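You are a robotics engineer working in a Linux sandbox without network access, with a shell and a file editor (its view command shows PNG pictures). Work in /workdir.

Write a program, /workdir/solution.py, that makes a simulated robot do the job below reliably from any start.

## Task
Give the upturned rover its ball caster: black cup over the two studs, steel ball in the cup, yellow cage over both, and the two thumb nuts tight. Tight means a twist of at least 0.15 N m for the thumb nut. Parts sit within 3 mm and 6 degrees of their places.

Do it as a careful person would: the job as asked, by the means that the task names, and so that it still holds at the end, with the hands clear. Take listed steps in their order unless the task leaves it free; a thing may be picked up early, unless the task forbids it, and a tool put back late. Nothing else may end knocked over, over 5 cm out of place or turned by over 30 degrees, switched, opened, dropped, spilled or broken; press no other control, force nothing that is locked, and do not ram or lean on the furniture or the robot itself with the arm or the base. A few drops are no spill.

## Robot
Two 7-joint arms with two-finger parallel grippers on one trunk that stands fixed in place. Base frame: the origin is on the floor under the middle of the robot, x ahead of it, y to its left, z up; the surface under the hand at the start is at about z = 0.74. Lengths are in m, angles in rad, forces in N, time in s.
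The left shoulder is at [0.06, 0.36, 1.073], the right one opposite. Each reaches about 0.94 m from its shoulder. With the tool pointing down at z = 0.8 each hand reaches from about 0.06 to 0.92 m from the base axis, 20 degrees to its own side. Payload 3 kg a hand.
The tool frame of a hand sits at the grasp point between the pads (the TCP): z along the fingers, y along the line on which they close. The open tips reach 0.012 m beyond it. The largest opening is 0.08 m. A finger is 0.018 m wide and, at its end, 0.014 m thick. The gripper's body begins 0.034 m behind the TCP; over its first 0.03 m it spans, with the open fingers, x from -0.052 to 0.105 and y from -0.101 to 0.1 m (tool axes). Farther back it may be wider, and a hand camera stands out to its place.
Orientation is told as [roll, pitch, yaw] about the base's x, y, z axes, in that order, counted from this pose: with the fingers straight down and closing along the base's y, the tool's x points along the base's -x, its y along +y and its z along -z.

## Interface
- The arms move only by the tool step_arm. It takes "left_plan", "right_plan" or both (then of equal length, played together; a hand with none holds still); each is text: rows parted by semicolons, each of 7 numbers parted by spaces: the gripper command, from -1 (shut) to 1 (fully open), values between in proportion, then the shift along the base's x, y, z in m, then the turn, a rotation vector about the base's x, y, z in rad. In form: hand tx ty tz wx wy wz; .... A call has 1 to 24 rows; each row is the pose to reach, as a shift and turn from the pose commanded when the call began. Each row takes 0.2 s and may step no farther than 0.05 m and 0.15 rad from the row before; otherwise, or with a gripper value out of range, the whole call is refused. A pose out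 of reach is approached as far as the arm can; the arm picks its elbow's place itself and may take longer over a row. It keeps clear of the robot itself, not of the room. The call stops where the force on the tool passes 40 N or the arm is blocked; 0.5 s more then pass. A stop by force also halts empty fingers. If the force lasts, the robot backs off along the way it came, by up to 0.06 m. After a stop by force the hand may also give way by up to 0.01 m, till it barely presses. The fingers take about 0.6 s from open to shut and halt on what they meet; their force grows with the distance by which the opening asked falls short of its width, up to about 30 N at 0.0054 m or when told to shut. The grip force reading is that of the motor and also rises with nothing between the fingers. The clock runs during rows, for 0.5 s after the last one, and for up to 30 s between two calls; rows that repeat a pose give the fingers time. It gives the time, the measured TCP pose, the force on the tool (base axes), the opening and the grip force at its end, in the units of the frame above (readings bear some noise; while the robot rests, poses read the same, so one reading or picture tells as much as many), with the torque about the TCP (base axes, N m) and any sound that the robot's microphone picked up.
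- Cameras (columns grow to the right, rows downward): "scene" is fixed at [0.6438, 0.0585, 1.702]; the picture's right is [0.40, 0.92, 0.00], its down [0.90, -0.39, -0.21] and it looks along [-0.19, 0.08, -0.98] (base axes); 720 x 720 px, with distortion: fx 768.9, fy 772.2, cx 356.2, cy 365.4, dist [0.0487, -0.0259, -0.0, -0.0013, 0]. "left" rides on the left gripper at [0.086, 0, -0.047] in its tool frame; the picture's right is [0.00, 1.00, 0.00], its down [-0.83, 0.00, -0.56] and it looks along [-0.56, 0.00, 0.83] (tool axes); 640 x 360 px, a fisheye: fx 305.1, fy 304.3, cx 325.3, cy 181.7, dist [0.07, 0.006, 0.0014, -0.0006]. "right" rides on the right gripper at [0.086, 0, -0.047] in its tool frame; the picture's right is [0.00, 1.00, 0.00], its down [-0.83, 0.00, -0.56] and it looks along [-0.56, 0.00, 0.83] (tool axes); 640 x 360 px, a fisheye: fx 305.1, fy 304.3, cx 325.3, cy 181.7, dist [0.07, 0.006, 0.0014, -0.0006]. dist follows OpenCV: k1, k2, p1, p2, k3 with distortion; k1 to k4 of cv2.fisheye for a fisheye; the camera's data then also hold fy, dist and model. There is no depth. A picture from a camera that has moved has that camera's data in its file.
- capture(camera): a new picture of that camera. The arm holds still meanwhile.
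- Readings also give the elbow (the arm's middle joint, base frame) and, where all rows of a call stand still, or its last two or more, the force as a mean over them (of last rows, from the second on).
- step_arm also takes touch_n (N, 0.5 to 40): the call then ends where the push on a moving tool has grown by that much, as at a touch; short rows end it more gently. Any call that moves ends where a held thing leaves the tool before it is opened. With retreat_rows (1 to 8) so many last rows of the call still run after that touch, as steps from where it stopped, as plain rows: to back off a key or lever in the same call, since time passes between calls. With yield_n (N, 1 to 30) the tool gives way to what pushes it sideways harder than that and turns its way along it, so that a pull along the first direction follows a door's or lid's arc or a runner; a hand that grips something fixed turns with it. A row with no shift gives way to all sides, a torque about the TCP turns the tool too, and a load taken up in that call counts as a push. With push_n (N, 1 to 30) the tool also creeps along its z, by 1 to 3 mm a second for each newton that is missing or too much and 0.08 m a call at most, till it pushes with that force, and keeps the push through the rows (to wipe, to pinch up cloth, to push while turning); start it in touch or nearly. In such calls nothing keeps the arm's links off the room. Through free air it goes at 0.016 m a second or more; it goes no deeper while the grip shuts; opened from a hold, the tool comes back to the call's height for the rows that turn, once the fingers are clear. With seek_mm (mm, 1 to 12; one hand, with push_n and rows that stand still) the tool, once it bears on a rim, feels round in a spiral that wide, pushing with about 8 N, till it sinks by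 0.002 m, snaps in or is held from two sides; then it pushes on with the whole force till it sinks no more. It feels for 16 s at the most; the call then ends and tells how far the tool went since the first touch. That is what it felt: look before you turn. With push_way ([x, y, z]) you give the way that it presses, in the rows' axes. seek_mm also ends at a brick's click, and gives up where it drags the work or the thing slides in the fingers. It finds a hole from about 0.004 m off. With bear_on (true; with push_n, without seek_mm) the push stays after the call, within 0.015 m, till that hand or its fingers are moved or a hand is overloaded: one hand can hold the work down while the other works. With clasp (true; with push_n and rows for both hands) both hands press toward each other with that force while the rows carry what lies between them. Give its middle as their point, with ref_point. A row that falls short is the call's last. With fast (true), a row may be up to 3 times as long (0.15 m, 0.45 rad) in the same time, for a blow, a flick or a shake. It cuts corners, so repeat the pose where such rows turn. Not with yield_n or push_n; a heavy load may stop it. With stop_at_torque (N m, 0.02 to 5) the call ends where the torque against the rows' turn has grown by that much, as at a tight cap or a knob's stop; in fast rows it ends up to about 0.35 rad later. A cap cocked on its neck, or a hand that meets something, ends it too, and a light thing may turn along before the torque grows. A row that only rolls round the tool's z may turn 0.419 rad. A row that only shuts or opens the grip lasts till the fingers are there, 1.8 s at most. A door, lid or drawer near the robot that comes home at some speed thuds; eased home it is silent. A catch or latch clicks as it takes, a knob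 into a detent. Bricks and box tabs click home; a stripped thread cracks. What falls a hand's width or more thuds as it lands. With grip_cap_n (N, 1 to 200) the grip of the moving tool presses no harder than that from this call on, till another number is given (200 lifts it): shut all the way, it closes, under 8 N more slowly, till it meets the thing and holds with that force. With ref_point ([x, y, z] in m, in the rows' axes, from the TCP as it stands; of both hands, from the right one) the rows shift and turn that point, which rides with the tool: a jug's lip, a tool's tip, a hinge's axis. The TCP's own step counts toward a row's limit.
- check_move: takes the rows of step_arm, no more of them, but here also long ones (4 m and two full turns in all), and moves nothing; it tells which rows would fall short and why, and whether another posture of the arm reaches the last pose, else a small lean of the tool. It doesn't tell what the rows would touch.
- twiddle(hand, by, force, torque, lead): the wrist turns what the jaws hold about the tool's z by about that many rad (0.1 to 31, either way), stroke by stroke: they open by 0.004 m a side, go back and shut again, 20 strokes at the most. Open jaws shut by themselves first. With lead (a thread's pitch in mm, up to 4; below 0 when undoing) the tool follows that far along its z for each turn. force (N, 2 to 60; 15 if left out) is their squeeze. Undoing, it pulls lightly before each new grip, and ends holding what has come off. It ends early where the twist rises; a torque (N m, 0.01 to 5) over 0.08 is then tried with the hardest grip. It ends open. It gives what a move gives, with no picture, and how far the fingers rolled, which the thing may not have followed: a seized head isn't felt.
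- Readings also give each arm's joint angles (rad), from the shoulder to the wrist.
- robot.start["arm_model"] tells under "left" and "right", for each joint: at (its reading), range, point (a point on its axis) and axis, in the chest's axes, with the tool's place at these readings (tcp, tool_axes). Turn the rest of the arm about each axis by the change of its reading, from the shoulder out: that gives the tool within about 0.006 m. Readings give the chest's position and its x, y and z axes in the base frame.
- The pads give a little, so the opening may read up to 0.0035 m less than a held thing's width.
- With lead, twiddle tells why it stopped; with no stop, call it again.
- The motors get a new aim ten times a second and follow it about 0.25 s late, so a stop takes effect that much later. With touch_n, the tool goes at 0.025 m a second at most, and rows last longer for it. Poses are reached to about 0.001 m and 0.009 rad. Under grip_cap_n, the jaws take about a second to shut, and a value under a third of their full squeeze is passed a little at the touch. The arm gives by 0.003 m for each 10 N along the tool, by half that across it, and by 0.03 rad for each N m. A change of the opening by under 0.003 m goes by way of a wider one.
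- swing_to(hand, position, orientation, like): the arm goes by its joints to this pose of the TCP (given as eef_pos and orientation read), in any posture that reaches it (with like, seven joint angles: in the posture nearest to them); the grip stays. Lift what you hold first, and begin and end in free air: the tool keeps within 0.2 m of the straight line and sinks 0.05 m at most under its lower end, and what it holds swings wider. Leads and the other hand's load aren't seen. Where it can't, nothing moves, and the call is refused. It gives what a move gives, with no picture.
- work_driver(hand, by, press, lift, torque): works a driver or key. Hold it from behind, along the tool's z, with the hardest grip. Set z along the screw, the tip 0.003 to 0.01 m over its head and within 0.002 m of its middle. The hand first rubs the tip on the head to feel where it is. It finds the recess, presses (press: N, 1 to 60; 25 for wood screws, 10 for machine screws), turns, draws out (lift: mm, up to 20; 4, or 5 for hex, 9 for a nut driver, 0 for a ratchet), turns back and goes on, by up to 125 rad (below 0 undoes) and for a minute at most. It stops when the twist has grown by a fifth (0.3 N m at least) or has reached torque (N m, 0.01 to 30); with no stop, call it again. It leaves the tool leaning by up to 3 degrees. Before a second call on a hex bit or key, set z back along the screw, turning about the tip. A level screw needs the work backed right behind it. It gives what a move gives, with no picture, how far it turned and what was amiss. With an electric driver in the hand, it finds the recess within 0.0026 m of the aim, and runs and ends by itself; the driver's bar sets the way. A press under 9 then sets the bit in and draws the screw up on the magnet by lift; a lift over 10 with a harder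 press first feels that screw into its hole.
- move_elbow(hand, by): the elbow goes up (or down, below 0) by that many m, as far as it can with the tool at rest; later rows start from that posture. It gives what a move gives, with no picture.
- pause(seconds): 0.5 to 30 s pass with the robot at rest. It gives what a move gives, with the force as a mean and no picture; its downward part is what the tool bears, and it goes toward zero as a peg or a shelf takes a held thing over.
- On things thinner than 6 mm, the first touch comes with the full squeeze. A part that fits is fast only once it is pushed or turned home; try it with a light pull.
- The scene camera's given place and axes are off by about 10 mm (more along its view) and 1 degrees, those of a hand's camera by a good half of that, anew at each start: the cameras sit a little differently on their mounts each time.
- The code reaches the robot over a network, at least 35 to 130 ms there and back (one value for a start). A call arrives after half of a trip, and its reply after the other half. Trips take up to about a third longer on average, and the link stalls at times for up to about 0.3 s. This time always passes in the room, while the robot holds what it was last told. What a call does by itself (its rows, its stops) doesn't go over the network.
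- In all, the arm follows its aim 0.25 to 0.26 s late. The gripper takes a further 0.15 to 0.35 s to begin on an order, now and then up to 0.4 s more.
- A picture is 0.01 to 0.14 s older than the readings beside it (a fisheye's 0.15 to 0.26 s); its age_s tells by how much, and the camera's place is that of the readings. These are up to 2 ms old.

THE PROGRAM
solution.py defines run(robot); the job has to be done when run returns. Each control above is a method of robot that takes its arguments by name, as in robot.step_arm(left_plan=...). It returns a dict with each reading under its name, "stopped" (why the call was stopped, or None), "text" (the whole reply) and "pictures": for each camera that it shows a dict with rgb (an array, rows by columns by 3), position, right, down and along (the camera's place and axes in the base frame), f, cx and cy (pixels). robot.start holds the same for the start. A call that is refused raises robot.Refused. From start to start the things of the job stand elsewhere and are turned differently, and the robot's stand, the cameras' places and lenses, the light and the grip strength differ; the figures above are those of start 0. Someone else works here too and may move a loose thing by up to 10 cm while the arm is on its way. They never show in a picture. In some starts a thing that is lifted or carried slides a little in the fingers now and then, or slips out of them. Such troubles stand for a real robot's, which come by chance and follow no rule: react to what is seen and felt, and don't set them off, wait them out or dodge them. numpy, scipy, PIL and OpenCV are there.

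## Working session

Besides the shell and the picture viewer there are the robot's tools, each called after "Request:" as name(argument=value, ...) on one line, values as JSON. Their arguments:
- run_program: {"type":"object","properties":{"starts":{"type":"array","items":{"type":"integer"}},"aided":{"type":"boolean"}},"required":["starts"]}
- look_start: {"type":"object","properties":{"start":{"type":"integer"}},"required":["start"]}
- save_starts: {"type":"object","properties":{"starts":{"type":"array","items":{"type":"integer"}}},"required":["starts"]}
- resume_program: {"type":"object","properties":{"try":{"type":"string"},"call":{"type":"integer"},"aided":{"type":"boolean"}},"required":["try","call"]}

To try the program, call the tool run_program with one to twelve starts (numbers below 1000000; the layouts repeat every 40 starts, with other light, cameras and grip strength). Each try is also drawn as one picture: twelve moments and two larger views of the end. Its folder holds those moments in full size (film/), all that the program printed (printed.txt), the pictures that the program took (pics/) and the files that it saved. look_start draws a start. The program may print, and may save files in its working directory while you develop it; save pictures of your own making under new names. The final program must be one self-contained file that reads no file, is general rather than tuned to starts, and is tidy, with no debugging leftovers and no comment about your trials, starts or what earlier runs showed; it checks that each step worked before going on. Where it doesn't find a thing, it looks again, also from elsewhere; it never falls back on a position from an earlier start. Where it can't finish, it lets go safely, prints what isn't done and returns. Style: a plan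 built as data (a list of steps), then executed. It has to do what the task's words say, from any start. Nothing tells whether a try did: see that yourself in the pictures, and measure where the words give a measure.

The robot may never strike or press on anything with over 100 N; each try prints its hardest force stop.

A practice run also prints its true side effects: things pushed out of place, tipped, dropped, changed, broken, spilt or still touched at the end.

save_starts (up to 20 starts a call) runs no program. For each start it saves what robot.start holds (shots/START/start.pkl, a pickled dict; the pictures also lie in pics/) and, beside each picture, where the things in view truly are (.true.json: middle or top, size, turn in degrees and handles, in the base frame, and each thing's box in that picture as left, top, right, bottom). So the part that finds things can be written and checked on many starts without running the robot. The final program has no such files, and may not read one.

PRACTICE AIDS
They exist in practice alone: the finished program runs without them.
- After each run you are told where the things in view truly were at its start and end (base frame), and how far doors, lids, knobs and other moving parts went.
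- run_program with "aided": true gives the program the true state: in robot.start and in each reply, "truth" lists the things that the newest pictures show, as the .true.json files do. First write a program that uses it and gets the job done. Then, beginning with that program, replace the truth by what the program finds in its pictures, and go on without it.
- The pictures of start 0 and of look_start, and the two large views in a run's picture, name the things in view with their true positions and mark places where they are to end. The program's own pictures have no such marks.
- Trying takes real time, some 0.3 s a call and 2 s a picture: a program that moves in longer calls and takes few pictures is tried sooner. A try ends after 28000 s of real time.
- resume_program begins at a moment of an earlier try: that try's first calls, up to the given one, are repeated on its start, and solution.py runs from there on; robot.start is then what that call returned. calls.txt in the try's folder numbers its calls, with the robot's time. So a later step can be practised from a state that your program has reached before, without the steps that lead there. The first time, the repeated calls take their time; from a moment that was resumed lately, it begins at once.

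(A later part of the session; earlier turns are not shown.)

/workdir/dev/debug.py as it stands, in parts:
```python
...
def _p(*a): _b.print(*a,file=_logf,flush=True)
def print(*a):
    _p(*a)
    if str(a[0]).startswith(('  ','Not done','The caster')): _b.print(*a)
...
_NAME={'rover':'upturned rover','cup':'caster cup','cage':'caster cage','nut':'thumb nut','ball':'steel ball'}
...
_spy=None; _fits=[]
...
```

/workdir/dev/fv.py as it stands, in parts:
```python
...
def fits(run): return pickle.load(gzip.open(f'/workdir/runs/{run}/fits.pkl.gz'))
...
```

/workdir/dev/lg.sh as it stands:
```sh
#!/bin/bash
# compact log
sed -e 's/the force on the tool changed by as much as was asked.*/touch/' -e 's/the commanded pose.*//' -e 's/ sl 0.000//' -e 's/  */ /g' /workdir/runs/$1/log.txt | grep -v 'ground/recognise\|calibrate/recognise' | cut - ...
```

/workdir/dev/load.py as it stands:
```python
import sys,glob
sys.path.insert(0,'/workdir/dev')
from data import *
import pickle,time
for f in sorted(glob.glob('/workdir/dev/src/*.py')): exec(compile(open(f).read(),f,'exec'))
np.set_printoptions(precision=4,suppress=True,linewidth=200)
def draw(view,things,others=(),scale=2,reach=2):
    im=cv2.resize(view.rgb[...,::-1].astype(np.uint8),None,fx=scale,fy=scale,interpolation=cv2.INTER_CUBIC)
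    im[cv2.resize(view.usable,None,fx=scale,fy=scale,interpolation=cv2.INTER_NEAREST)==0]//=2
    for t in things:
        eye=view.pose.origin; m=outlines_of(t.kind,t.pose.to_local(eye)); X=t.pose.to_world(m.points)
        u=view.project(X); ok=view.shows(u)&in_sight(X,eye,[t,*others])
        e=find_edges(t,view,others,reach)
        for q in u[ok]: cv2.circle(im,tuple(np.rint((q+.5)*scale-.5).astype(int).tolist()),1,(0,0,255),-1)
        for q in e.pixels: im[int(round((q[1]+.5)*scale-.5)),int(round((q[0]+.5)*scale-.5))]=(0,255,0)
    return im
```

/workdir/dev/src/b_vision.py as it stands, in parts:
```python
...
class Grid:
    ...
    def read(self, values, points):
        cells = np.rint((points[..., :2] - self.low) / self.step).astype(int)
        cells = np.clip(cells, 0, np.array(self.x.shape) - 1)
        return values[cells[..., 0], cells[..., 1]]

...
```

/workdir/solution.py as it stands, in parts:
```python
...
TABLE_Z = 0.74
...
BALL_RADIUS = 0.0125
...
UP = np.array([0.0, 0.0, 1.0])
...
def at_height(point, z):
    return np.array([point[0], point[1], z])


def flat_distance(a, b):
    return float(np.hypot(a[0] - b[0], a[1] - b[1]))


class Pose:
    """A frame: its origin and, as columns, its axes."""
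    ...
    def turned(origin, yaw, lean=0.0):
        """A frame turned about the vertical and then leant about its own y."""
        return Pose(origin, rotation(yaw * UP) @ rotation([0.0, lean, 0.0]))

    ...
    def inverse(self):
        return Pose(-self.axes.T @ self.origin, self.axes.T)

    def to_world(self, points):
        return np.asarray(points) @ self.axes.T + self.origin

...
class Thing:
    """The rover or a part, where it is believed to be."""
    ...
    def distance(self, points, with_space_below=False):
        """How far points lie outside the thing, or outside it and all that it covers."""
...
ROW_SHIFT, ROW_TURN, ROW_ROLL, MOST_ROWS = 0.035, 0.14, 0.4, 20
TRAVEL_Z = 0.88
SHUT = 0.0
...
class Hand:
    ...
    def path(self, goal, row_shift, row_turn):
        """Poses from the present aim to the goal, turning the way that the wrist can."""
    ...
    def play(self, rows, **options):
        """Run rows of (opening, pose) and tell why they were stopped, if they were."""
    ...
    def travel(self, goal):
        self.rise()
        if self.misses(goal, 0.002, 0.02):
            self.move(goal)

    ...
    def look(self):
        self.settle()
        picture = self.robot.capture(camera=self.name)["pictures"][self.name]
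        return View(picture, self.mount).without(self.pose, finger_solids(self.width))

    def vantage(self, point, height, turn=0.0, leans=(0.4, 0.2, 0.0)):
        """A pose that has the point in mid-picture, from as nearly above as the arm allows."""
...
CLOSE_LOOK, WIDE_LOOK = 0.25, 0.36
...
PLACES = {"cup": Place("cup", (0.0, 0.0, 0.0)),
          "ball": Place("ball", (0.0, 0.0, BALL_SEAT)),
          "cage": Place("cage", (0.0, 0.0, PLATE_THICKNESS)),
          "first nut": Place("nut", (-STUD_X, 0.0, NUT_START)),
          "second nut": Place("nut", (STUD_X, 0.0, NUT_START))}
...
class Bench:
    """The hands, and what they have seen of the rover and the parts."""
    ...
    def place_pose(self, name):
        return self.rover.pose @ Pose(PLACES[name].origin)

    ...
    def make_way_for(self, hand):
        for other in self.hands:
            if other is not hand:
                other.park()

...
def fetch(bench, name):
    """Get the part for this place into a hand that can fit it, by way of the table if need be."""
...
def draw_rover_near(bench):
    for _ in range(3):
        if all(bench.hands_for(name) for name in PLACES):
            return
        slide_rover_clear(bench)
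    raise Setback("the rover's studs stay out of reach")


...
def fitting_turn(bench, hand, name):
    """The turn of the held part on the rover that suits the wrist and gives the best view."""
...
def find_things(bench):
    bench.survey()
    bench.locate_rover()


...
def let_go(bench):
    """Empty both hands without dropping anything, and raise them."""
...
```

```bash
cd /workdir/runs/015_start13; sed -n 225,256p calls_log.txt | cut -c1-330; ls /workdir/runs | tail -20
```

```text
#225 t=354.0 pause {'seconds': 0.5} []
#226 t=354.0 capture {'camera': 'left'} 
#227 t=356.7 step_arm {'touch_n': 4.0} left rows=10 p=[0.6694, -0.1003, 0.8336] o=[-0.002, 0.002, -1.595] F=[0.3, 0.2, 0.4] T=[-0.01, 0.01, 0.01] w=0.0249 []
#228 t=357.8 pause {'seconds': 0.5} []
#229 t=358.5 step_arm {} left rows=1 p=[0.6702, -0.1009, 0.8331] o=[-0.002, 0.002, -1.595] F=[-0.2, 0.5, 0.0] T=[0.03, 0.0, -0.01] w=0.0249 []
#230 t=359.6 pause {'seconds': 0.5} []
#231 t=360.9 step_arm {'touch_n': 4.0} left rows=4 p=[0.6703, -0.1009, 0.8169] o=[-0.002, 0.002, -1.595] F=[-0.5, -2.8, -0.2] T=[0.0, 0.02, 0.0] w=0.0249 []
#232 t=361.9 step_arm {} left rows=2 p=[0.671, -0.1, 0.8793] o=[-0.004, 0.004, -1.595] F=[0.3, -0.6, -1.0] T=[0.02, 0.0, -0.02] w=0.0243 []
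#233 t=362.9 pause {'seconds': 0.5} []
#234 t=362.9 capture {'camera': 'left'} 
#235 t=365.7 step_arm {'touch_n': 4.0} left rows=10 p=[0.6707, -0.1007, 0.8328] o=[-0.002, 0.002, -1.595] F=[0.1, 0.1, -0.8] T=[0.0, 0.0, 0.03] w=0.0243 []
#236 t=366.8 pause {'seconds': 0.5} []
#237 t=367.5 step_arm {} left rows=1 p=[0.6692, -0.1011, 0.833] o=[-0.002, 0.002, -1.595] F=[1.1, -0.2, -1.0] T=[0.01, 0.0, 0.0] w=0.0243 []
#238 t=368.6 pause {'seconds': 0.5} []
#239 t=369.3 step_arm {} left rows=1 p=[0.6692, -0.1011, 0.8329] o=[-0.002, 0.002, -1.595] F=[-0.5, -0.5, -0.7] T=[-0.01, 0.01, 0.0] w=0.0243 []
#240 t=370.3 pause {'seconds': 0.5} []
#241 t=371.1 step_arm {} left rows=1 p=[0.6702, -0.1007, 0.8323] o=[-0.011, 0.007, -1.588] F=[0.2, -0.5, -0.5] T=[-0.01, -0.02, 0.03] w=0.0243 []
#242 t=372.1 pause {'seconds': 0.5} []
#243 t=373.5 step_arm {'touch_n': 4.0} left rows=4 p=[0.67, -0.101, 0.817] o=[-0.009, 0.006, -1.59] F=[1.3, -0.6, -0.9] T=[0.01, -0.01, 0.01] w=0.0243 []
#244 t=374.4 step_arm {} left rows=2 p=[0.6701, -0.1001, 0.8797] o=[-0.005, 0.003, -1.588] F=[-0.4, 0.5, -0.6] T=[-0.01, 0.02, -0.02] w=0.0243 []
#245 t=375.5 pause {'seconds': 0.5} []
#246 t=375.5 capture {'camera': 'left'} 
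#247 t=378.2 step_arm {'touch_n': 4.0} left rows=10 p=[0.6696, -0.0999, 0.8326] o=[-0.002, 0.003, -1.59] F=[0.1, 0.9, -0.2] T=[-0.04, -0.03, -0.04] w=0.0243 []
#248 t=379.3 pause {'seconds': 0.5} []
#249 t=380.0 step_arm {} left rows=1 p=[0.6698, -0.0997, 0.8327] o=[-0.003, 0.003, -1.59] F=[0.2, 0.2, 0.0] T=[0.01, 0.01, 0.02] w=0.0243 []
#250 t=381.1 pause {'seconds': 0.5} []
#251 t=382.4 step_arm {'touch_n': 4.0} left rows=4 p=[0.6703, -0.1001, 0.818] o=[-0.005, 0.009, -1.599] F=[-0.6, -2.6, -0.2] T=[-0.03, 0.03, 0.0] w=0.0243 []
#252 t=383.4 step_arm {} left rows=2 p=[0.671, -0.0996, 0.8801] o=[-0.007, 0.011, -1.597] F=[0.6, 0.4, -1.2] T=[0.01, 0.04, -0.01] w=0.0243 []
#253 t=384.4 pause {'seconds': 0.5} []
#254 t=385.8 step_arm {} left rows=4 p=[0.6922, 0.0235, 0.8799] o=[0.0, 0.002, -1.314] F=[-0.1, 0.4, -0.4] T=[-0.02, -0.02, 0.0] w=0.0243 []
#255 t=390.3 step_arm {'touch_n': 3.0} left rows=20 p=[0.6929, 0.0256, 0.7796] o=[0.0, 0.004, -1.316] F=[0.0, 0.0, -0.1] T=[0.01, -0.05, 0.01] w=0.0243 []
#256 t=392.1 step_arm {'touch_n': 3.0} left rows=6 p=[0.6928, 0.0248, 0.7594] o=[0.0, 0.002, -1.314] F=[0.3, -0.1, -0.5] T=[-0.04, 0.0, 0.0] w=0.0243 ["stopped in row 6 (left hand): the force on the tool changed by as much as was asked; the commanded pose now lies on the row's line, as far along as the tool got"]
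013_start56
013_start57
013_start58
013_start59
013_start60
013_start61
013_start62
013_start63
014_start0
014_start1
014_start5
014_start6
015_start12
015_start13
015_start14
015_start3
015_start39
015_start4
015_start8
015_start9
```

```bash
cd /workdir/runs/; for r in 014_start0 014_start1 014_start5 014_start6 015_start3 015_start8 015_start12 015_start14 015_start39; do echo == $r; python3 - <<E
import re
L=open('$r/log.txt').read().split('\n')
C=open('$r/calls_log.txt').read().split('\n')
for i,l in enumerate(L):
    if l.startswith('tighten the'):
        n=int(re.search(r'#(\d+)',L[i-1]).group(1))
        for c in C[n-6:n-2]:
            if 'step_arm' in c and 'touch' in c: print(c[:260])
E
done
```

```text
== 014_start0
#118 t=160.9 step_arm {'touch_n': 4.0} left rows=4 p=[0.5406, 0.0507, 0.827] o=[0.0, 0.002, -1.384] F=[-1.5, 0.2, 0.0] T=[-0.05, -0.08, -0.01] w=0.0243 ["stopped in row 3 (left hand): the force on the tool changed by as much as was asked; the commanded pose no
#119 t=164.1 step_arm {'push_n': 8, 'seek_mm': 3} left rows=2 p=[0.5398, 0.0512, 0.822] o=[0.0, -0.002, -1.384] F=[0.3, -0.4, -0.1] T=[-0.04, -0.04, 0.0] w=0.0243 ['the left tool went since the first touch: [-0.0019, 0.0008, -0.0056]', 'stopped in row 2 (left 
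#229 t=372.0 step_arm {'touch_n': 4.0} left rows=4 p=[0.5573, -0.0495, 0.8223] o=[-0.002, -0.002, -1.386] F=[0.1, -1.2, -0.9] T=[0.02, 0.03, 0.04] w=0.0243 ["stopped in row 4 (left hand): the force on the tool changed by as much as was asked; the commanded pos
== 014_start1
#140 t=210.4 step_arm {'touch_n': 4.0} left rows=4 p=[0.5963, -0.0382, 0.8274] o=[0.011, 0.009, -1.662] F=[0.1, 0.3, 0.7] T=[0.01, 0.01, 0.0] w=0.0249 ["stopped in row 3 (left hand): the force on the tool changed by as much as was asked; the commanded pose now
#141 t=213.0 step_arm {'push_n': 8, 'seek_mm': 3} left rows=2 p=[0.5958, -0.0369, 0.8221] o=[0.009, 0.01, -1.66] F=[0.7, -0.8, 0.0] T=[0.01, -0.04, -0.03] w=0.0249 ['the left tool went since the first touch: [-0.0006, 0.0011, -0.0051]', 'stopped in row 2 (left
#234 t=394.1 step_arm {'touch_n': 4.0} left rows=10 p=[0.5855, -0.1377, 0.8336] o=[0.002, 0.012, -1.66] F=[0.2, -0.5, -1.3] T=[0.0, 0.0, 0.0] w=0.0245 []
#236 t=396.6 step_arm {'touch_n': 4.0} left rows=4 p=[0.5854, -0.1381, 0.8218] o=[-0.005, 0.016, -1.66] F=[0.1, -0.2, -1.2] T=[-0.03, -0.01, -0.03] w=0.0244 ["stopped in row 4 (left hand): the force on the tool changed by as much as was asked; the commanded po
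== 014_start5
#198 t=331.4 step_arm {'touch_n': 4.0} right rows=10 p=[0.7203, -0.2146, 0.8339] o=[0.0, 0.002, 1.496] F=[0.2, -0.2, -0.6] T=[-0.01, 0.0, 0.01] w=0.025 []
#200 t=333.7 step_arm {'touch_n': 4.0} right rows=4 p=[0.7197, -0.2149, 0.8278] o=[0.002, 0.002, 1.496] F=[-0.4, -0.5, 0.2] T=[-0.03, 0.01, 0.0] w=0.025 ["stopped in row 3 (right hand): the force on the tool changed by as much as was asked; the commanded pose 
#201 t=341.8 step_arm {'push_n': 8, 'seek_mm': 3} right rows=2 p=[0.7185, -0.2149, 0.8221] o=[0.007, 0.002, 1.491] F=[-0.9, -0.9, 1.0] T=[-0.06, -0.08, -0.02] w=0.0243 ['the right tool went since the first touch: [-0.0014, -0.0001, -0.0056]', 'stopped in row 2
#309 t=558.2 step_arm {'touch_n': 4.0} right rows=4 p=[0.7289, -0.1145, 0.8225] o=[-0.002, -0.009, 1.485] F=[0.3, 1.3, 0.7] T=[0.03, 0.01, 0.01] w=0.0244 ["stopped in row 4 (right hand): the force on the tool changed by as much as was asked; the commanded pose
== 014_start6
#290 t=508.5 step_arm {'touch_n': 4.0} right rows=10 p=[0.7057, -0.1882, 0.8337] o=[-0.011, 0.0, 0.159] F=[0.0, 0.3, -0.7] T=[-0.02, 0.0, -0.02] w=0.0248 []
#292 t=511.0 step_arm {'touch_n': 4.0} right rows=4 p=[0.7057, -0.1885, 0.8214] o=[-0.002, 0.002, 0.159] F=[-0.5, 1.6, -0.1] T=[-0.02, -0.04, 0.01] w=0.0247 ["stopped in row 4 (right hand): the force on the tool changed by as much as was asked; the commanded p
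#404 t=740.3 step_arm {'touch_n': 4.0} right rows=10 p=[0.8048, -0.1744, 0.8322] o=[0.005, -0.012, 0.138] F=[0.1, -0.1, -1.2] T=[-0.02, -0.01, 0.01] w=0.0252 []
#406 t=742.9 step_arm {'touch_n': 4.0} right rows=4 p=[0.8051, -0.174, 0.8211] o=[0.003, -0.012, 0.138] F=[0.0, 0.8, 1.0] T=[-0.01, -0.04, -0.01] w=0.0252 ["stopped in row 4 (right hand): the force on the tool changed by as much as was asked; the commanded pos
== 015_start3
#134 t=218.8 step_arm {'touch_n': 4.0} left rows=4 p=[0.632, -0.039, 0.8268] o=[0.0, 0.009, -2.815] F=[-0.3, -0.8, 0.3] T=[0.01, 0.0, -0.02] w=0.0247 ["stopped in row 3 (left hand): the force on the tool changed by as much as was asked; the commanded pose now 
#135 t=221.3 step_arm {'push_n': 8, 'seek_mm': 3} left rows=2 p=[0.6305, -0.0383, 0.8215] o=[-0.005, 0.011, -2.817] F=[0.2, -0.7, 0.7] T=[0.01, 0.0, -0.01] w=0.0248 ['the left tool went since the first touch: [-0.0013, 0.0006, -0.0051]', 'stopped in row 2 (lef
#222 t=397.2 step_arm {'touch_n': 4.0} left rows=10 p=[0.5357, -0.0674, 0.8334] o=[0.002, 0.002, -2.829] F=[0.1, -0.2, -0.1] T=[-0.01, 0.02, 0.0] w=0.0244 []
#224 t=399.5 step_arm {'touch_n': 4.0} left rows=4 p=[0.5358, -0.0674, 0.8278] o=[0.002, 0.002, -2.829] F=[0.6, -0.2, -0.5] T=[0.04, 0.04, 0.01] w=0.0244 ["stopped in row 3 (left hand): the force on the tool changed by as much as was asked; the commanded pose 
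#225 t=404.2 step_arm {'push_n': 8, 'seek_mm': 3} left rows=2 p=[0.5342, -0.0674, 0.8228] o=[0.009, 0.011, -2.824] F=[2.0, -0.7, 0.2] T=[-0.03, -0.01, -0.01] w=0.0246 ['the left tool went since the first touch: [-0.001, -0.0002, -0.0001]', 'stopped in row 2 (l
== 015_start8
#163 t=259.7 step_arm {'touch_n': 4.0} right rows=4 p=[0.7318, -0.2123, 0.8226] o=[0.0, -0.003, 1.927] F=[0.3, 0.4, 0.9] T=[-0.05, -0.02, -0.01] w=0.0251 ["stopped in row 4 (right hand): the force on the tool changed by as much as was asked; the commanded pose
#262 t=449.2 step_arm {'touch_n': 4.0} left rows=4 p=[0.6979, -0.116, 0.8198] o=[0.002, 0.002, -1.222] F=[0.6, -0.3, 1.0] T=[-0.03, 0.01, -0.02] w=0.0253 ["stopped in row 4 (left hand): the force on the tool changed by as much as was asked; the commanded pose 
== 015_start12
#217 t=368.1 step_arm {'touch_n': 4.0} right rows=4 p=[0.8155, -0.2232, 0.8224] o=[-0.003, 0.0, 1.737] F=[0.9, 0.2, 0.2] T=[-0.02, -0.03, -0.01] w=0.0244 ["stopped in row 4 (right hand): the force on the tool changed by as much as was asked; the commanded pose
#359 t=629.0 step_arm {'touch_n': 4.0} right rows=4 p=[0.7996, -0.1233, 0.8261] o=[0.001, -0.009, 1.733] F=[0.4, 0.2, -0.5] T=[0.02, -0.04, 0.03] w=0.0244 ["stopped in row 3 (right hand): the force on the tool changed by as much as was asked; the commanded pos
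#360 t=636.2 step_arm {'push_n': 8, 'seek_mm': 3} right rows=2 p=[0.796, -0.1226, 0.8214] o=[0.0, -0.01, 1.726] F=[-0.9, -0.4, 0.5] T=[0.03, -0.08, -0.02] w=0.0244 ['the right tool went since the first touch: [-0.0033, 0.0009, -0.0003]', 'stopped in row 2 (rig
== 015_start14
#279 t=467.2 step_arm {'touch_n': 4.0} right rows=4 p=[0.7308, -0.3053, 0.8266] o=[-0.002, -0.001, 0.051] F=[-0.7, -0.1, 0.8] T=[0.0, 0.0, 0.0] w=0.0245 ["stopped in row 3 (right hand): the force on the tool changed by as much as was asked; the commanded pose 
#280 t=471.7 step_arm {'push_n': 8, 'seek_mm': 3} right rows=2 p=[0.7297, -0.3052, 0.8214] o=[0.002, 0.005, 0.051] F=[0.3, 0.7, -0.4] T=[-0.02, -0.02, -0.05] w=0.0241 ['the right tool went since the first touch: [-0.0009, 0.0001, -0.0047]', 'stopped in row 2 (
#382 t=664.5 step_arm {'touch_n': 4.0} right rows=4 p=[0.8315, -0.3026, 0.8223] o=[-0.002, 0.0, 0.043] F=[-1.1, -0.2, 0.0] T=[0.03, 0.03, -0.05] w=0.024 ["stopped in row 4 (right hand): the force on the tool changed by as much as was asked; the commanded pose 
== 015_start39
#233 t=401.9 step_arm {'touch_n': 4.0} right rows=4 p=[0.7782, -0.1835, 0.8331] o=[-0.005, -0.003, 1.48] F=[1.2, -0.9, 0.1] T=[-0.03, -0.02, 0.01] w=0.0238 ["stopped in row 3 (right hand): the force on the tool changed by as much as was asked; the commanded po
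#234 t=406.4 step_arm {'push_n': 8, 'seek_mm': 3} right rows=2 p=[0.778, -0.1875, 0.8273] o=[-0.002, -0.01, 1.48] F=[0.2, -0.6, 0.4] T=[0.0, -0.02, 0.02] w=0.0238 ['the right tool went since the first touch: [0.0002, -0.0047, -0.0062]', 'stopped in row 2 (righ
#346 t=627.3 step_arm {'touch_n': 4.0} right rows=4 p=[0.7891, -0.0869, 0.8274] o=[-0.005, 0.005, 1.466] F=[0.5, 0.4, -0.3] T=[-0.05, -0.05, 0.02] w=0.0251 ["stopped in row 3 (right hand): the force on the tool changed by as much as was asked; the commanded po
#347 t=636.8 step_arm {'push_n': 8, 'seek_mm': 3} right rows=2 p=[0.7873, -0.0832, 0.8211] o=[-0.002, 0.009, 1.463] F=[1.7, 1.1, -0.7] T=[0.04, 0.04, 0.01] w=0.0251 ['the right tool went since the first touch: [-0.0017, 0.0029, -0.0007]', 'stopped in row 2 (ri
```

```bash
cd /workdir/runs/015_start13; cat printed.txt | tail -30 | cut -c1-400; sed -n 335,362p calls_log.txt | cut -c1-250; ls pics | tail -40 | grep png
```

```text
  the cup stopped 12.5 mm from its seat; lining it up again
  the nut slipped out
  the first nut stopped -4.6 mm from its seat; lining it up again
  the first nut stopped -4.4 mm from its seat; lining it up again
  the first nut stopped -3.6 mm from its seat; lining it up again
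  the first nut does not go down to its seat
  the left hand was stopped: stopped in row 1 (left hand): the held thing left the tool; the commanded pose is now the measured one
  the first nut stopped -5.1 mm from its seat; lining it up again
  the first nut stopped -4.0 mm from its seat; lining it up again
  the first nut stopped -5.8 mm from its seat; lining it up again
  the first nut does not go down to its seat
  the first nut stopped -4.7 mm from its seat; lining it up again
  the first nut stopped -6.0 mm from its seat; lining it up again
  the first nut stopped -4.1 mm from its seat; lining it up again
  the first nut does not go down to its seat
Not done: put the first nut on its stud; tighten the first nut; put the second nut on its stud; tighten the second nut
#335 t=498.7 capture {'camera': 'left'} 
#336 t=501.4 step_arm {'touch_n': 4.0} left rows=10 p=[0.6712, -0.1007, 0.8326] o=[0.0, 0.004, -1.594] F=[0.5, -0.1, -0.5] T=[-0.01, 0.01, -0.02] w=0.0252 []
#337 t=502.5 pause {'seconds': 0.5} []
#338 t=503.2 step_arm {} left rows=1 p=[0.6712, -0.1006, 0.8327] o=[0.0, 0.004, -1.592] F=[-0.7, 1.0, -0.3] T=[-0.01, -0.01, -0.02] w=0.0252 []
#339 t=504.3 pause {'seconds': 0.5} []
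#340 t=505.0 step_arm {} left rows=1 p=[0.6712, -0.1004, 0.8325] o=[-0.005, -0.005, -1.583] F=[0.6, 0.2, -0.7] T=[-0.01, 0.0, 0.01] w=0.0252 []
#341 t=506.1 pause {'seconds': 0.5} []
#342 t=506.8 step_arm {} left rows=1 p=[0.6699, -0.1004, 0.8316] o=[0.007, 0.0, -1.594] F=[0.1, 0.0, -1.4] T=[0.02, -0.04, -0.01] w=0.0252 []
#343 t=507.9 pause {'seconds': 0.5} []
#344 t=508.6 step_arm {} left rows=1 p=[0.6707, -0.0997, 0.8323] o=[0.003, -0.002, -1.59] F=[0.6, 0.0, -0.6] T=[-0.02, 0.01, -0.02] w=0.0252 []
#345 t=510.0 step_arm {'touch_n': 4.0} left rows=4 p=[0.6707, -0.1004, 0.8161] o=[0.003, -0.002, -1.59] F=[0.2, -0.2, -0.2] T=[0.0, -0.01, -0.02] w=0.0252 []
#346 t=511.1 step_arm {} left rows=2 p=[0.6698, -0.1007, 0.8798] o=[0.002, -0.002, -1.59] F=[-0.2, 0.7, 0.4] T=[-0.01, 0.0, -0.02] w=0.0252 []
#347 t=512.1 pause {'seconds': 0.5} []
#348 t=512.1 capture {'camera': 'left'} 
#349 t=514.9 step_arm {'touch_n': 4.0} left rows=10 p=[0.6703, -0.0998, 0.8336] o=[0.003, -0.002, -1.59] F=[-0.2, 0.4, -0.8] T=[0.03, -0.02, 0.02] w=0.0252 []
#350 t=515.9 pause {'seconds': 0.5} []
#351 t=516.8 step_arm {} left rows=1 p=[0.6708, -0.0998, 0.8334] o=[-0.005, 0.002, -1.59] F=[0.1, -0.2, 0.0] T=[0.0, -0.02, 0.01] w=0.0252 []
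#352 t=517.9 pause {'seconds': 0.5} []
#353 t=518.8 step_arm {} left rows=1 p=[0.6705, -0.0993, 0.8325] o=[0.004, -0.002, -1.59] F=[0.1, 0.1, -0.2] T=[0.0, -0.03, 0.02] w=0.0252 []
#354 t=519.8 pause {'seconds': 0.5} []
#355 t=521.0 step_arm {'touch_n': 4.0} left rows=4 p=[0.6706, -0.1002, 0.826] o=[0.004, -0.002, -1.59] F=[0.7, -0.6, -2.0] T=[0.02, 0.01, 0.02] w=0.0252 ["stopped in row 3 (left hand): the force on the tool changed by as much as was asked; the comman
#356 t=526.5 step_arm {'push_n': 8, 'seek_mm': 3} left rows=2 p=[0.6673, -0.0999, 0.8153] o=[0.005, -0.004, -1.588] F=[-2.9, 1.9, 0.8] T=[0.04, 0.05, -0.03] w=0.0252 ['the left tool went since the first touch: [-0.0033, 0.0005, 0.0]', 'stopped in row
#357 t=527.5 step_arm {} left rows=2 p=[0.6668, -0.099, 0.8785] o=[0.007, -0.003, -1.586] F=[0.2, -0.3, -0.7] T=[-0.02, -0.02, -0.05] w=0.0252 []
#358 t=528.2 step_arm {} left rows=1 p=[0.6701, -0.0988, 0.8793] o=[0.0, 0.0, -1.587] F=[-0.2, -0.3, 0.1] T=[-0.02, 0.0, 0.0] w=0.0252 []
#359 t=529.3 pause {'seconds': 0.5} []
#360 t=529.3 capture {'camera': 'left'} 
#361 t=532.0 step_arm {'touch_n': 4.0} left rows=10 p=[0.6687, -0.0996, 0.8327] o=[0.0, 0.0, -1.546] F=[0.1, 0.3, -0.1] T=[0.03, -0.04, -0.01] w=0.0252 []
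#362 t=533.0 pause {'seconds': 0.5} []
225_right.png
229_right.png
234_right.png
249_left.png
254_left.png
262_left.png
270_left.png
283_left.png
301_left.png
305_left.png
317_left.png
321_left.png
329_left.png
341_left.png
351_left.png
366_left.png
370_left.png
377_left.png
391_left.png
403_left.png
```

View /workdir/runs/015_start13/film.png

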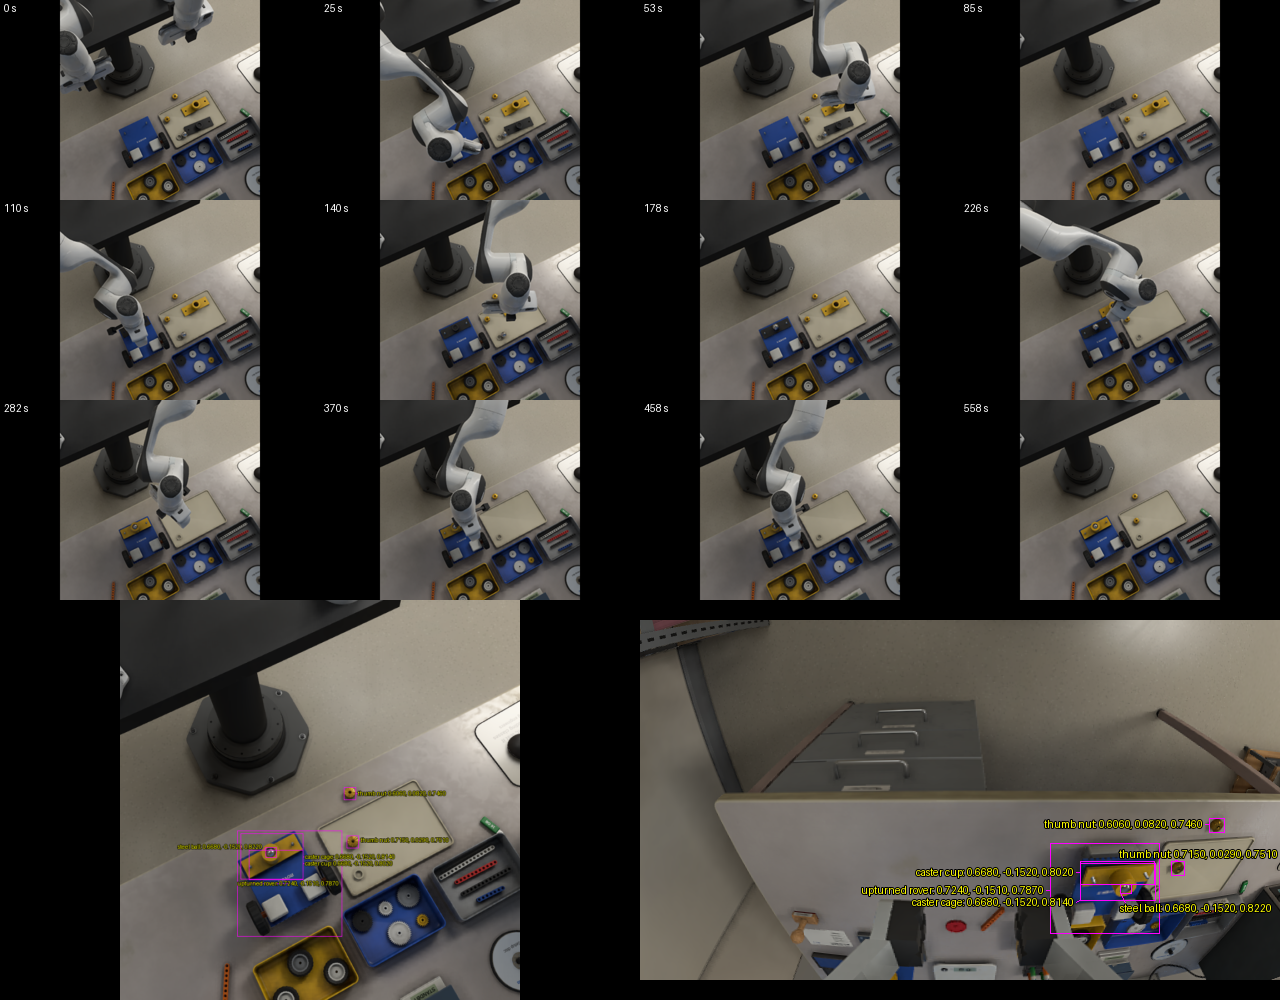

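```bash
cd /workdir/dev; ./lg.sh 015_start13 200 | grep -n -A14 'put the first nut' | head -60; python3 - <<'E'
from fv import *
F=fits('015_start13')
for f in F:
    if f['kind']=='nut' and f['who2'] in('fetch','line_up'):
        print(f['views'][-1][0], f['who'], f['truth'])
E
```

```text
54:put the first nut on its stud
55- fit examine/recognise nut ['263r'] sup 0.78 at [ 0.6887 -0.0046 0.7426] yaw -0.000 moved [-0.8 -0.3 0.1] err [ 0.7 0.4 -2.4]
56- fit fetch/rover_in rover ['263r'] sup 0.80 at [ 0.6673 -0.152 0.79 ] yaw -1.608 moved [-1.1 0.5 -0. ] err [-1.7 1. -0. ]
57- grasp #170 nut left cost 1.0 crowd 0.9 yaw -1.31 lean -0.00 direct True
58- fit fetch/pick nut ['263r', '276l'] sup 0.54 at [ 0.6889 -0.0048 0.7449] yaw 0.000 moved [ 0.3 -0.2 2.3] err [ 0.9 0.2 -0.1]
59- the nut slipped out
60- fit examine/recognise nut ['296r'] sup 0.74 at [ 0.654 -0.0535 0.7432] yaw 0.000 moved [-0.9 -2.4 0.7] err [-1. -0.5 3.2]
61- fit examine/recognise nut ['298r'] sup 0.74 at [ 0.6536 -0.0529 0.742 ] yaw -0.000 moved [-0.8 -0.6 -0.5] err [-1.4 0.1 2. ]
62- fit fetch/rover_in rover ['298r'] sup 0.86 at [ 0.6675 -0.152 0.79 ] yaw -1.607 moved [-0.8 0.6 -0. ] err [-1.5 1. -0. ]
63- grasp #192 nut right cost 7.3 crowd 2.3 yaw 1.83 lean 0.55 direct False
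64- set down at [0.692 0.0298 0.7603]
65- fit fetch/pick nut ['298r', '312r'] sup 0.75 at [ 0.6543 -0.0526 0.7403] yaw 0.000 moved [ 0.7 0.4 -1.6] err [-0.7 0.4 0.3]
66- #208 t=325.9 ["stopped in row 6 (right hand): touch
67- fit examine/recognise nut ['337l'] sup 0.81 at [0.6947 0.0255 0.7411] yaw 2.094 moved [-0.1 0.1 -1.4] err [ 1.7 -0.5 -3.9]
68- fit fetch/rover_in rover ['337l'] sup 0.86 at [ 0.6715 -0.1525 0.79 ] yaw -1.588 moved [ 3.1 0. -0. ] err [ 2.5 0.5 -0. ]
--
126:Not done: put the first nut on its stud; tighten the first nut; put the second nut on its stud; tighten the second nut
127-end 379 557.7
276l pick [{'name': 'thumb nut', 'centre': [0.688, -0.005, 0.751], 'size': [0.026, 0.025, 0.013], 'yaw': -118.0, 'tilt': 0, 'foot_top_z': [0.745, 0.758]}, {'name': 'thumb nut', 'centre': [0.606, 0.082, 0.746], 'size': [0.026, 0.025, 0.013], 'yaw': -153.0, 'tilt': 0, 'foot_top_z': [0.74, 0.753]}]
312r pick [{'name': 'thumb nut', 'centre': [0.655, -0.053, 0.746], 'size': [0.026, 0.025, 0.013], 'yaw': -141.0, 'tilt': 180, 'foot_top_z': [0.74, 0.753]}, {'name': 'thumb nut', 'centre': [0.606, 0.082, 0.746], 'size': [0.026, 0.025, 0.013], 'yaw': -153.0, 'tilt': 0, 'foot_top_z': [0.74, 0.753]}]
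346l pick [{'name': 'thumb nut', 'centre': [0.693, 0.026, 0.751], 'size': [0.026, 0.025, 0.013], 'yaw': -128.0, 'tilt': 180, 'foot_top_z': [0.745, 0.758]}, {'name': 'thumb nut', 'centre': [0.606, 0.082, 0.746], 'size': [0.026, 0.025, 0.013], 'yaw': -153.0, 'tilt': 0, 'foot_top_z': [0.74, 0.753]}]
354l measure_grip [{'name': 'thumb nut', 'centre': [0.67, -0.101, 0.873], 'size': [0.026, 0.025, 0.013], 'yaw': -140.0, 'tilt': 180, 'foot_top_z': [0.866, 0.879]}, {'name': 'thumb nut', 'centre': [0.606, 0.082, 0.746], 'size': [0.026, 0.025, 0.013], 'yaw': -153.0, 'tilt': 0, 'foot_top_z': [0.74, 0.753]}]
362l measure_grip [{'name': 'thumb nut', 'centre': [0.671, -0.1, 0.872], 'size': [0.026, 0.025, 0.013], 'yaw': -129.0, 'tilt': 180, 'foot_top_z': [0.866, 0.879]}, {'name': 'thumb nut', 'centre': [0.606, 0.082, 0.746], 'size': [0.026, 0.025, 0.013], 'yaw': -153.0, 'tilt': 0, 'foot_top_z': [0.74, 0.753]}]
375l measure_grip [{'name': 'thumb nut', 'centre': [0.67, -0.101, 0.873], 'size': [0.026, 0.025, 0.013], 'yaw': -128.0, 'tilt': 180, 'foot_top_z': [0.867, 0.88]}, {'name': 'thumb nut', 'centre': [0.606, 0.082, 0.746], 'size': [0.026, 0.025, 0.013], 'yaw': -153.0, 'tilt': 0, 'foot_top_z': [0.74, 0.753]}]
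409l pick [{'name': 'thumb nut', 'centre': [0.693, 0.025, 0.751], 'size': [0.026, 0.025, 0.013], 'yaw': -112.0, 'tilt': 180, 'foot_top_z': [0.745, 0.758]}, {'name': 'thumb nut', 'centre': [0.606, 0.082, 0.746], 'size': [0.026, 0.025, 0.013], 'yaw': -153.0, 'tilt': 0, 'foot_top_z': [0.74, 0.753]}]
430l pick [{'name': 'thumb nut', 'centre': [0.712, 0.03, 0.751], 'size': [0.026, 0.025, 0.013], 'yaw': -112.0, 'tilt': 180, 'foot_top_z': [0.745, 0.758]}, {'name': 'thumb nut', 'centre': [0.606, 0.082, 0.746], 'size': [0.026, 0.025, 0.013], 'yaw': -153.0, 'tilt': 0, 'foot_top_z': [0.74, 0.753]}]
438l measure_grip [{'name': 'thumb nut', 'centre': [0.671, -0.099, 0.87], 'size': [0.026, 0.025, 0.013], 'yaw': -127.0, 'tilt': 180, 'foot_top_z': [0.863, 0.876]}, {'name': 'thumb nut', 'centre': [0.606, 0.082, 0.746], 'size': [0.026, 0.025, 0.013], 'yaw': -153.0, 'tilt': 0, 'foot_top_z': [0.74, 0.753]}]
451l measure_grip [{'name': 'thumb nut', 'centre': [0.67, -0.101, 0.871], 'size': [0.026, 0.025, 0.013], 'yaw': -128.0, 'tilt': 180, 'foot_top_z': [0.864, 0.878]}, {'name': 'thumb nut', 'centre': [0.606, 0.082, 0.746], 'size': [0.026, 0.025, 0.013], 'yaw': -153.0, 'tilt': 0, 'foot_top_z': [0.74, 0.753]}]
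460l measure_grip [{'name': 'thumb nut', 'centre': [0.669, -0.101, 0.872], 'size': [0.026, 0.025, 0.013], 'yaw': -127.0, 'tilt': 180, 'foot_top_z': [0.865, 0.879]}, {'name': 'thumb nut', 'centre': [0.606, 0.082, 0.746], 'size': [0.026, 0.025, 0.013], 'yaw': -153.0, 'tilt': 0, 'foot_top_z': [0.74, 0.753]}]
490l pick [{'name': 'thumb nut', 'centre': [0.712, 0.029, 0.751], 'size': [0.026, 0.025, 0.013], 'yaw': -111.0, 'tilt': 180, 'foot_top_z': [0.745, 0.758]}, {'name': 'thumb nut', 'centre': [0.606, 0.082, 0.746], 'size': [0.026, 0.025, 0.013], 'yaw': -153.0, 'tilt': 0, 'foot_top_z': [0.74, 0.753]}]
498l measure_grip [{'name': 'thumb nut', 'centre': [0.67, -0.101, 0.873], 'size': [0.026, 0.025, 0.013], 'yaw': -112.0, 'tilt': 180, 'foot_top_z': [0.866, 0.879]}, {'name': 'thumb nut', 'centre': [0.606, 0.082, 0.746], 'size': [0.026, 0.025, 0.013], 'yaw': -153.0, 'tilt': 0, 'foot_top_z': [0.74, 0.753]}]
512l measure_grip [{'name': 'thumb nut', 'centre': [0.67, -0.101, 0.873], 'size': [0.026, 0.025, 0.013], 'yaw': -113.0, 'tilt': 180, 'foot_top_z': [0.866, 0.879]}, {'name': 'thumb nut', 'centre': [0.606, 0.082, 0.746], 'size': [0.026, 0.025, 0.013], 'yaw': -153.0, 'tilt': 0, 'foot_top_z': [0.74, 0.753]}]
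529l measure_grip [{'name': 'thumb nut', 'centre': [0.67, -0.099, 0.873], 'size': [0.026, 0.025, 0.013], 'yaw': -112.0, 'tilt': 180, 'foot_top_z': [0.866, 0.879]}, {'name': 'thumb nut', 'centre': [0.606, 0.082, 0.746], 'size': [0.026, 0.025, 0.013], 'yaw': -153.0, 'tilt': 0, 'foot_top_z': [0.74, 0.753]}]
```

```bash
cd /workdir/runs; grep -l "" */printed.txt | wc -l; grep -H "slipped\|left the tool" */printed.txt | cut -c1-150; ls -d 0* | sed 's/_start/ /' | awk '{a[$1]=a[$1]" "$2} END{for(k in a)print k,a[k]}' | sort | cut -c1-200
```

```text
47
015_start13/printed.txt:  the nut slipped out
015_start13/printed.txt:  the left hand was stopped: stopped in row 1 (left hand): the held thing left the tool; the commanded pose is now the measure
015_start14/printed.txt:  the cup slipped out
015_start14/printed.txt:  the right hand was stopped: stopped in row 1 (right hand): the held thing left the tool; the commanded pose is now the measu
003  37
004  0
005  0
006  0
007  0
008  0
009  0
010  0
011  40 41 42 43 44 45 46 47 48 49 50 51
012  0 1 5 6
013  52 53 54 55 56 57 58 59 60 61 62 63
014  0 1 5 6
015  12 13 14 3 39 4 8 9
```

```bash
cd /workdir/runs/015_start13; sed -n 171,186p calls_log.txt | cut -c1-260; echo; sed -n 268,274p calls_log.txt | cut -c1-260; echo; grep -n "left the tool" ../015_start14/calls_log.txt | cut -c1-260; cd ../../dev; ./lg.sh 015_start14 | grep -B3 -A4 "slipped\|left the tool"
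```

```text
#171 t=267.4 step_arm {} right rows=16 p=[0.3796, -0.4217, 1.0794] o=[0.005, -0.002, 0.002] F=[0.1, 0.0, 0.6] T=[-0.05, 0.0, -0.01] w=0.0467 []
#172 t=271.4 step_arm {} left rows=17 p=[0.689, -0.0048, 0.8814] o=[-0.007, 0.003, -1.312] F=[-0.4, -0.8, -0.3] T=[0.03, -0.03, 0.0] w=0.0356 []
#173 t=275.5 step_arm {'touch_n': 4.0} left rows=18 p=[0.6889, -0.0057, 0.7936] o=[-0.004, 0.0, -1.309] F=[0.4, 0.0, -0.1] T=[-0.01, -0.01, 0.0] w=0.0356 []
#174 t=276.6 pause {'seconds': 0.5} []
#175 t=276.6 capture {'camera': 'left'} 
#176 t=277.6 step_arm {} left rows=1 p=[0.6894, -0.0049, 0.795] o=[-0.005, 0.0, -1.309] F=[-0.7, -0.1, 1.2] T=[-0.01, 0.04, 0.01] w=0.0356 []
#177 t=279.7 step_arm {'touch_n': 4.0} left rows=8 p=[0.6883, -0.0048, 0.7598] o=[-0.005, 0.0, -1.309] F=[-0.6, 0.6, 0.3] T=[0.01, 0.04, -0.03] w=0.0356 []
#178 t=280.9 step_arm {} left rows=1 p=[0.6883, -0.0048, 0.7597] o=[-0.005, 0.002, -1.309] F=[0.0, 0.1, -0.3] T=[0.01, -0.02, -0.02] w=0.0251 []
#179 t=282.4 step_arm {} left rows=4 p=[0.6877, -0.003, 0.8812] o=[-0.005, 0.002, -1.309] F=[-1.1, 1.0, -0.3] T=[0.01, 0.03, -0.01] w=0.0251 []
#180 t=283.6 step_arm {} left rows=3 p=[0.6705, -0.1013, 0.8805] o=[-0.01, 0.002, -1.602] F=[1.0, -1.1, -0.1] T=[0.01, -0.04, 0.01] w=0.0 []
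#181 t=284.7 pause {'seconds': 0.5} []
#182 t=284.7 capture {'camera': 'left'} 
#183 t=285.8 pause {'seconds': 0.5} []
#184 t=287.4 step_arm {} left rows=1 p=[0.6707, -0.101, 0.8805] o=[-0.01, 0.002, -1.609] F=[0.6, -1.2, -0.1] T=[0.0, 0.0, 0.02] w=0.008 []
#185 t=288.4 pause {'seconds': 0.5} []
#186 t=292.6 step_arm {} left rows=18 p=[0.3798, 0.4178, 1.0808] o=[0.002, 0.001, -0.007] F=[0.3, -0.2, 0.2] T=[-0.02, 0.03, 0.02] w=0.008 []

#268 t=410.6 step_arm {} left rows=1 p=[0.6946, 0.0247, 0.7927] o=[-0.003, 0.003, -1.309] F=[-0.3, -0.5, 0.2] T=[0.0, -0.02, -0.01] w=0.0363 []
#269 t=412.8 step_arm {'touch_n': 4.0} left rows=8 p=[0.6935, 0.0242, 0.7594] o=[-0.003, 0.003, -1.307] F=[0.6, -0.1, 0.0] T=[0.02, 0.04, 0.0] w=0.0363 []
#270 t=414.1 step_arm {} left rows=1 p=[0.6938, 0.0245, 0.7594] o=[0.001, -0.002, -1.309] F=[-0.2, 0.5, 1.0] T=[0.04, 0.04, 0.02] w=0.0244 []
#271 t=415.5 step_arm {} left rows=4 p=[0.6946, 0.0263, 0.8817] o=[0.001, -0.002, -1.307] F=[0.9, -0.4, 0.1] T=[-0.01, 0.04, 0.03] w=0.0 []
#272 t=416.2 step_arm {} left rows=4 p=[0.6941, 0.0248, 0.882] o=[0.0, -0.002, -1.309] F=[-0.1, -0.9, 0.6] T=[0.06, -0.01, -0.03] w=0.0 ['stopped in row 1 (left hand): the held thing left the tool; the commanded pose is now the measured one']
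#273 t=417.2 pause {'seconds': 0.5} []
#274 t=418.4 step_arm {} left rows=1 p=[0.6948, 0.0261, 0.8824] o=[0.001, -0.002, -1.307] F=[0.0, -0.9, 0.8] T=[0.01, -0.02, -0.01] w=0.0081 []

82:#82 t=140.8 step_arm {'touch_n': 3.0} right rows=20 p=[0.8311, -0.3754, 0.8013] o=[0.0, -0.201, 0.787] F=[0.5, -0.6, 0.1] T=[-0.01, -0.05, -0.02] w=0.0 ['stopped in row 18 (right hand): the held thing left the tool; the commanded pose is now the measured on
234:#234 t=392.6 step_arm {} right rows=8 p=[0.8513, -0.0464, 0.8806] o=[0.005, 0.402, -3.138] F=[0.5, 0.8, -0.8] T=[-0.02, 0.0, -0.01] w=0.0002 ['stopped in row 1 (right hand): the held thing left the tool; the commanded pose is now the measured one']
 grasp #69 cup right cost 9.0 crowd 0.6 yaw 0.19 lean -0.20 direct False
 set down at [ 0.8312 -0.3748 0.7642]
 fit fetch/pick cup ['116r', '127r'] sup 0.90 at [0.7626 0.0267 0.7396] yaw 3.077 moved [-0. -0.4 -0.3] err [-0.4 -1.3 -0.4]
 #82 t=140.8 ['stopped in row 18 (right hand): the held thing left the tool; 
 the cup slipped out
 fit examine/recognise cup ['149r'] sup 0.93 at [ 0.833 -0.3752 0.7397] yaw 0.570 moved [ 2.6 -0.5 -2.8] err [ 0. -1.2 -0.3]
 fit fetch/rover_in rover ['149r'] sup 0.89 at [ 0.7743 -0.2539 0.79 ] yaw 0.059 moved [ 0.4 -0.3 0. ] err [ 0.4 -0.9 0. ]
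 grasp #89 cup right cost 5.1 crowd 3.1 yaw -1.52 lean -0.00 direct True
 fit fetch/pick cup ['149r', '157r'] sup 0.82 at [ 0.8321 -0.3754 0.7399] yaw 0.570 moved [-0.9 -0.3 0.2] err [-0.9 -1.4 -0.1]
--
 grasp #221 nut right cost 6.2 crowd 0.5 yaw 3.14 lean 0.40 direct False
 set down at [ 0.7667 -0.047 0.7595]
 fit fetch/pick nut ['370r', '385r'] sup 0.86 at [ 0.8534 -0.0473 0.7406] yaw 0.000 moved [ 0. 0.3 -0.1] err [-0.6 -0.3 0.6]
 #234 t=392.6 ['stopped in row 1 (right hand): the held thing left the tool; 
 the right hand was stopped: stopped in row 1 (right hand): the held thing left the tool; 
 fit examine/recognise nut ['403r'] sup 0.88 at [ 0.8527 -0.0474 0.7406] yaw -0.000 moved [ 1. 0.3 -1.9] err [-0.3 -1.4 0.6]
 fit fetch/rover_in rover ['403r'] sup 0.70 at [ 0.7812 -0.3024 0.79 ] yaw 0.036 moved [ 0. 1. -0.] err [ 0.2 0.5 -0. ]
 grasp #241 nut right cost 6.3 crowd 0.6 yaw 3.14 lean 0.40 direct False
 set down at [ 0.7666 -0.0466 0.7595]
```

```bash
cd /workdir/dev; cat > exp_drop.py <<'E'

# ======== drop experiment
def _run(robot):
    rng=np.random.default_rng(int(1e4*robot.start['left_eef_pos'][0]))
    bench=Bench(robot); find_things(bench); draw_rover_near(bench)
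    for name in ('first nut','second nut','cage','cup','ball'):
        kind=PLACES[name].kind
        for rep in range(3):
            try:
                hand=fetch(bench,name)
                if kind=='ball': hand.grip=Pose(hand.grip.to_world(BALL_RADIUS*UP)-BALL_RADIUS*UP)
                goal=bench.place_pose(name)@Pose.turned(np.zeros(3),fitting_turn(bench,hand,name))@hand.grip.inverse()
                way=hand.path(Pose(at_height(goal.origin,TRAVEL_Z),goal.axes),ROW_SHIFT,ROW_TURN)[:22]
                way=way+[way[-1]]*2
                k=rng.integers(0,len(way)-1); w=hand.width+0.006
                hand.play([(SHUT if i<k else w,p) for i,p in enumerate(way)])
                at=way[min(k+2,len(way)-1)].origin
                robot.pause(seconds=2); hand.held=None; hand.opening=w; hand.aim=hand.pose
                hand.travel(hand.vantage(at_height(at,TABLE_Z),WIDE_LOOK)); hand.look()
                bench.make_way_for(None); r=robot.capture(camera='scene')
                T=[t for t in r['truth'] if t['name']==_NAME[kind]]
                if kind=='nut': T=[t for t in T if all(flat_distance(t['centre'],p.position)>0.008 for p in bench.loose if p.kind=='nut') and all(flat_distance(t['centre'],g)>0.008 for g in bench.__dict__.get('gone',[]))]
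                t=T[0] if T else None
                _p('DROP',_spy.n,kind,f'{k}/{len(way)}','over rover' if bench.rover.distance(at,True)<0.0 or bench.rover.distance(at_height(at,.78),True)<0.02 else 'over table',t and (round(flat_distance(t['centre'],at),3),t['centre'],t.get('tilt'),t.get('foot_top_z')))
                if t and t.get('tilt',0)<5 or (t and kind=='ball'):
                    if t['centre'][2]<0.77:
                        bench.loose.append(Thing(kind,Pose.turned(at_height(t['centre'],.742),np.radians(t.get('yaw',0))))); continue
                if t: bench.gone=bench.__dict__.get('gone',[])+[t['centre']]
                break
            except Setback as e:
                _p('SETBACK',e); let_go(bench); break
E
cd /workdir; cat dev/src/*.py dev/debug.py dev/exp_drop.py > solution.py; python3 -c "import ast;ast.parse(open('solution.py').read())"
```

```text
(no output)
```

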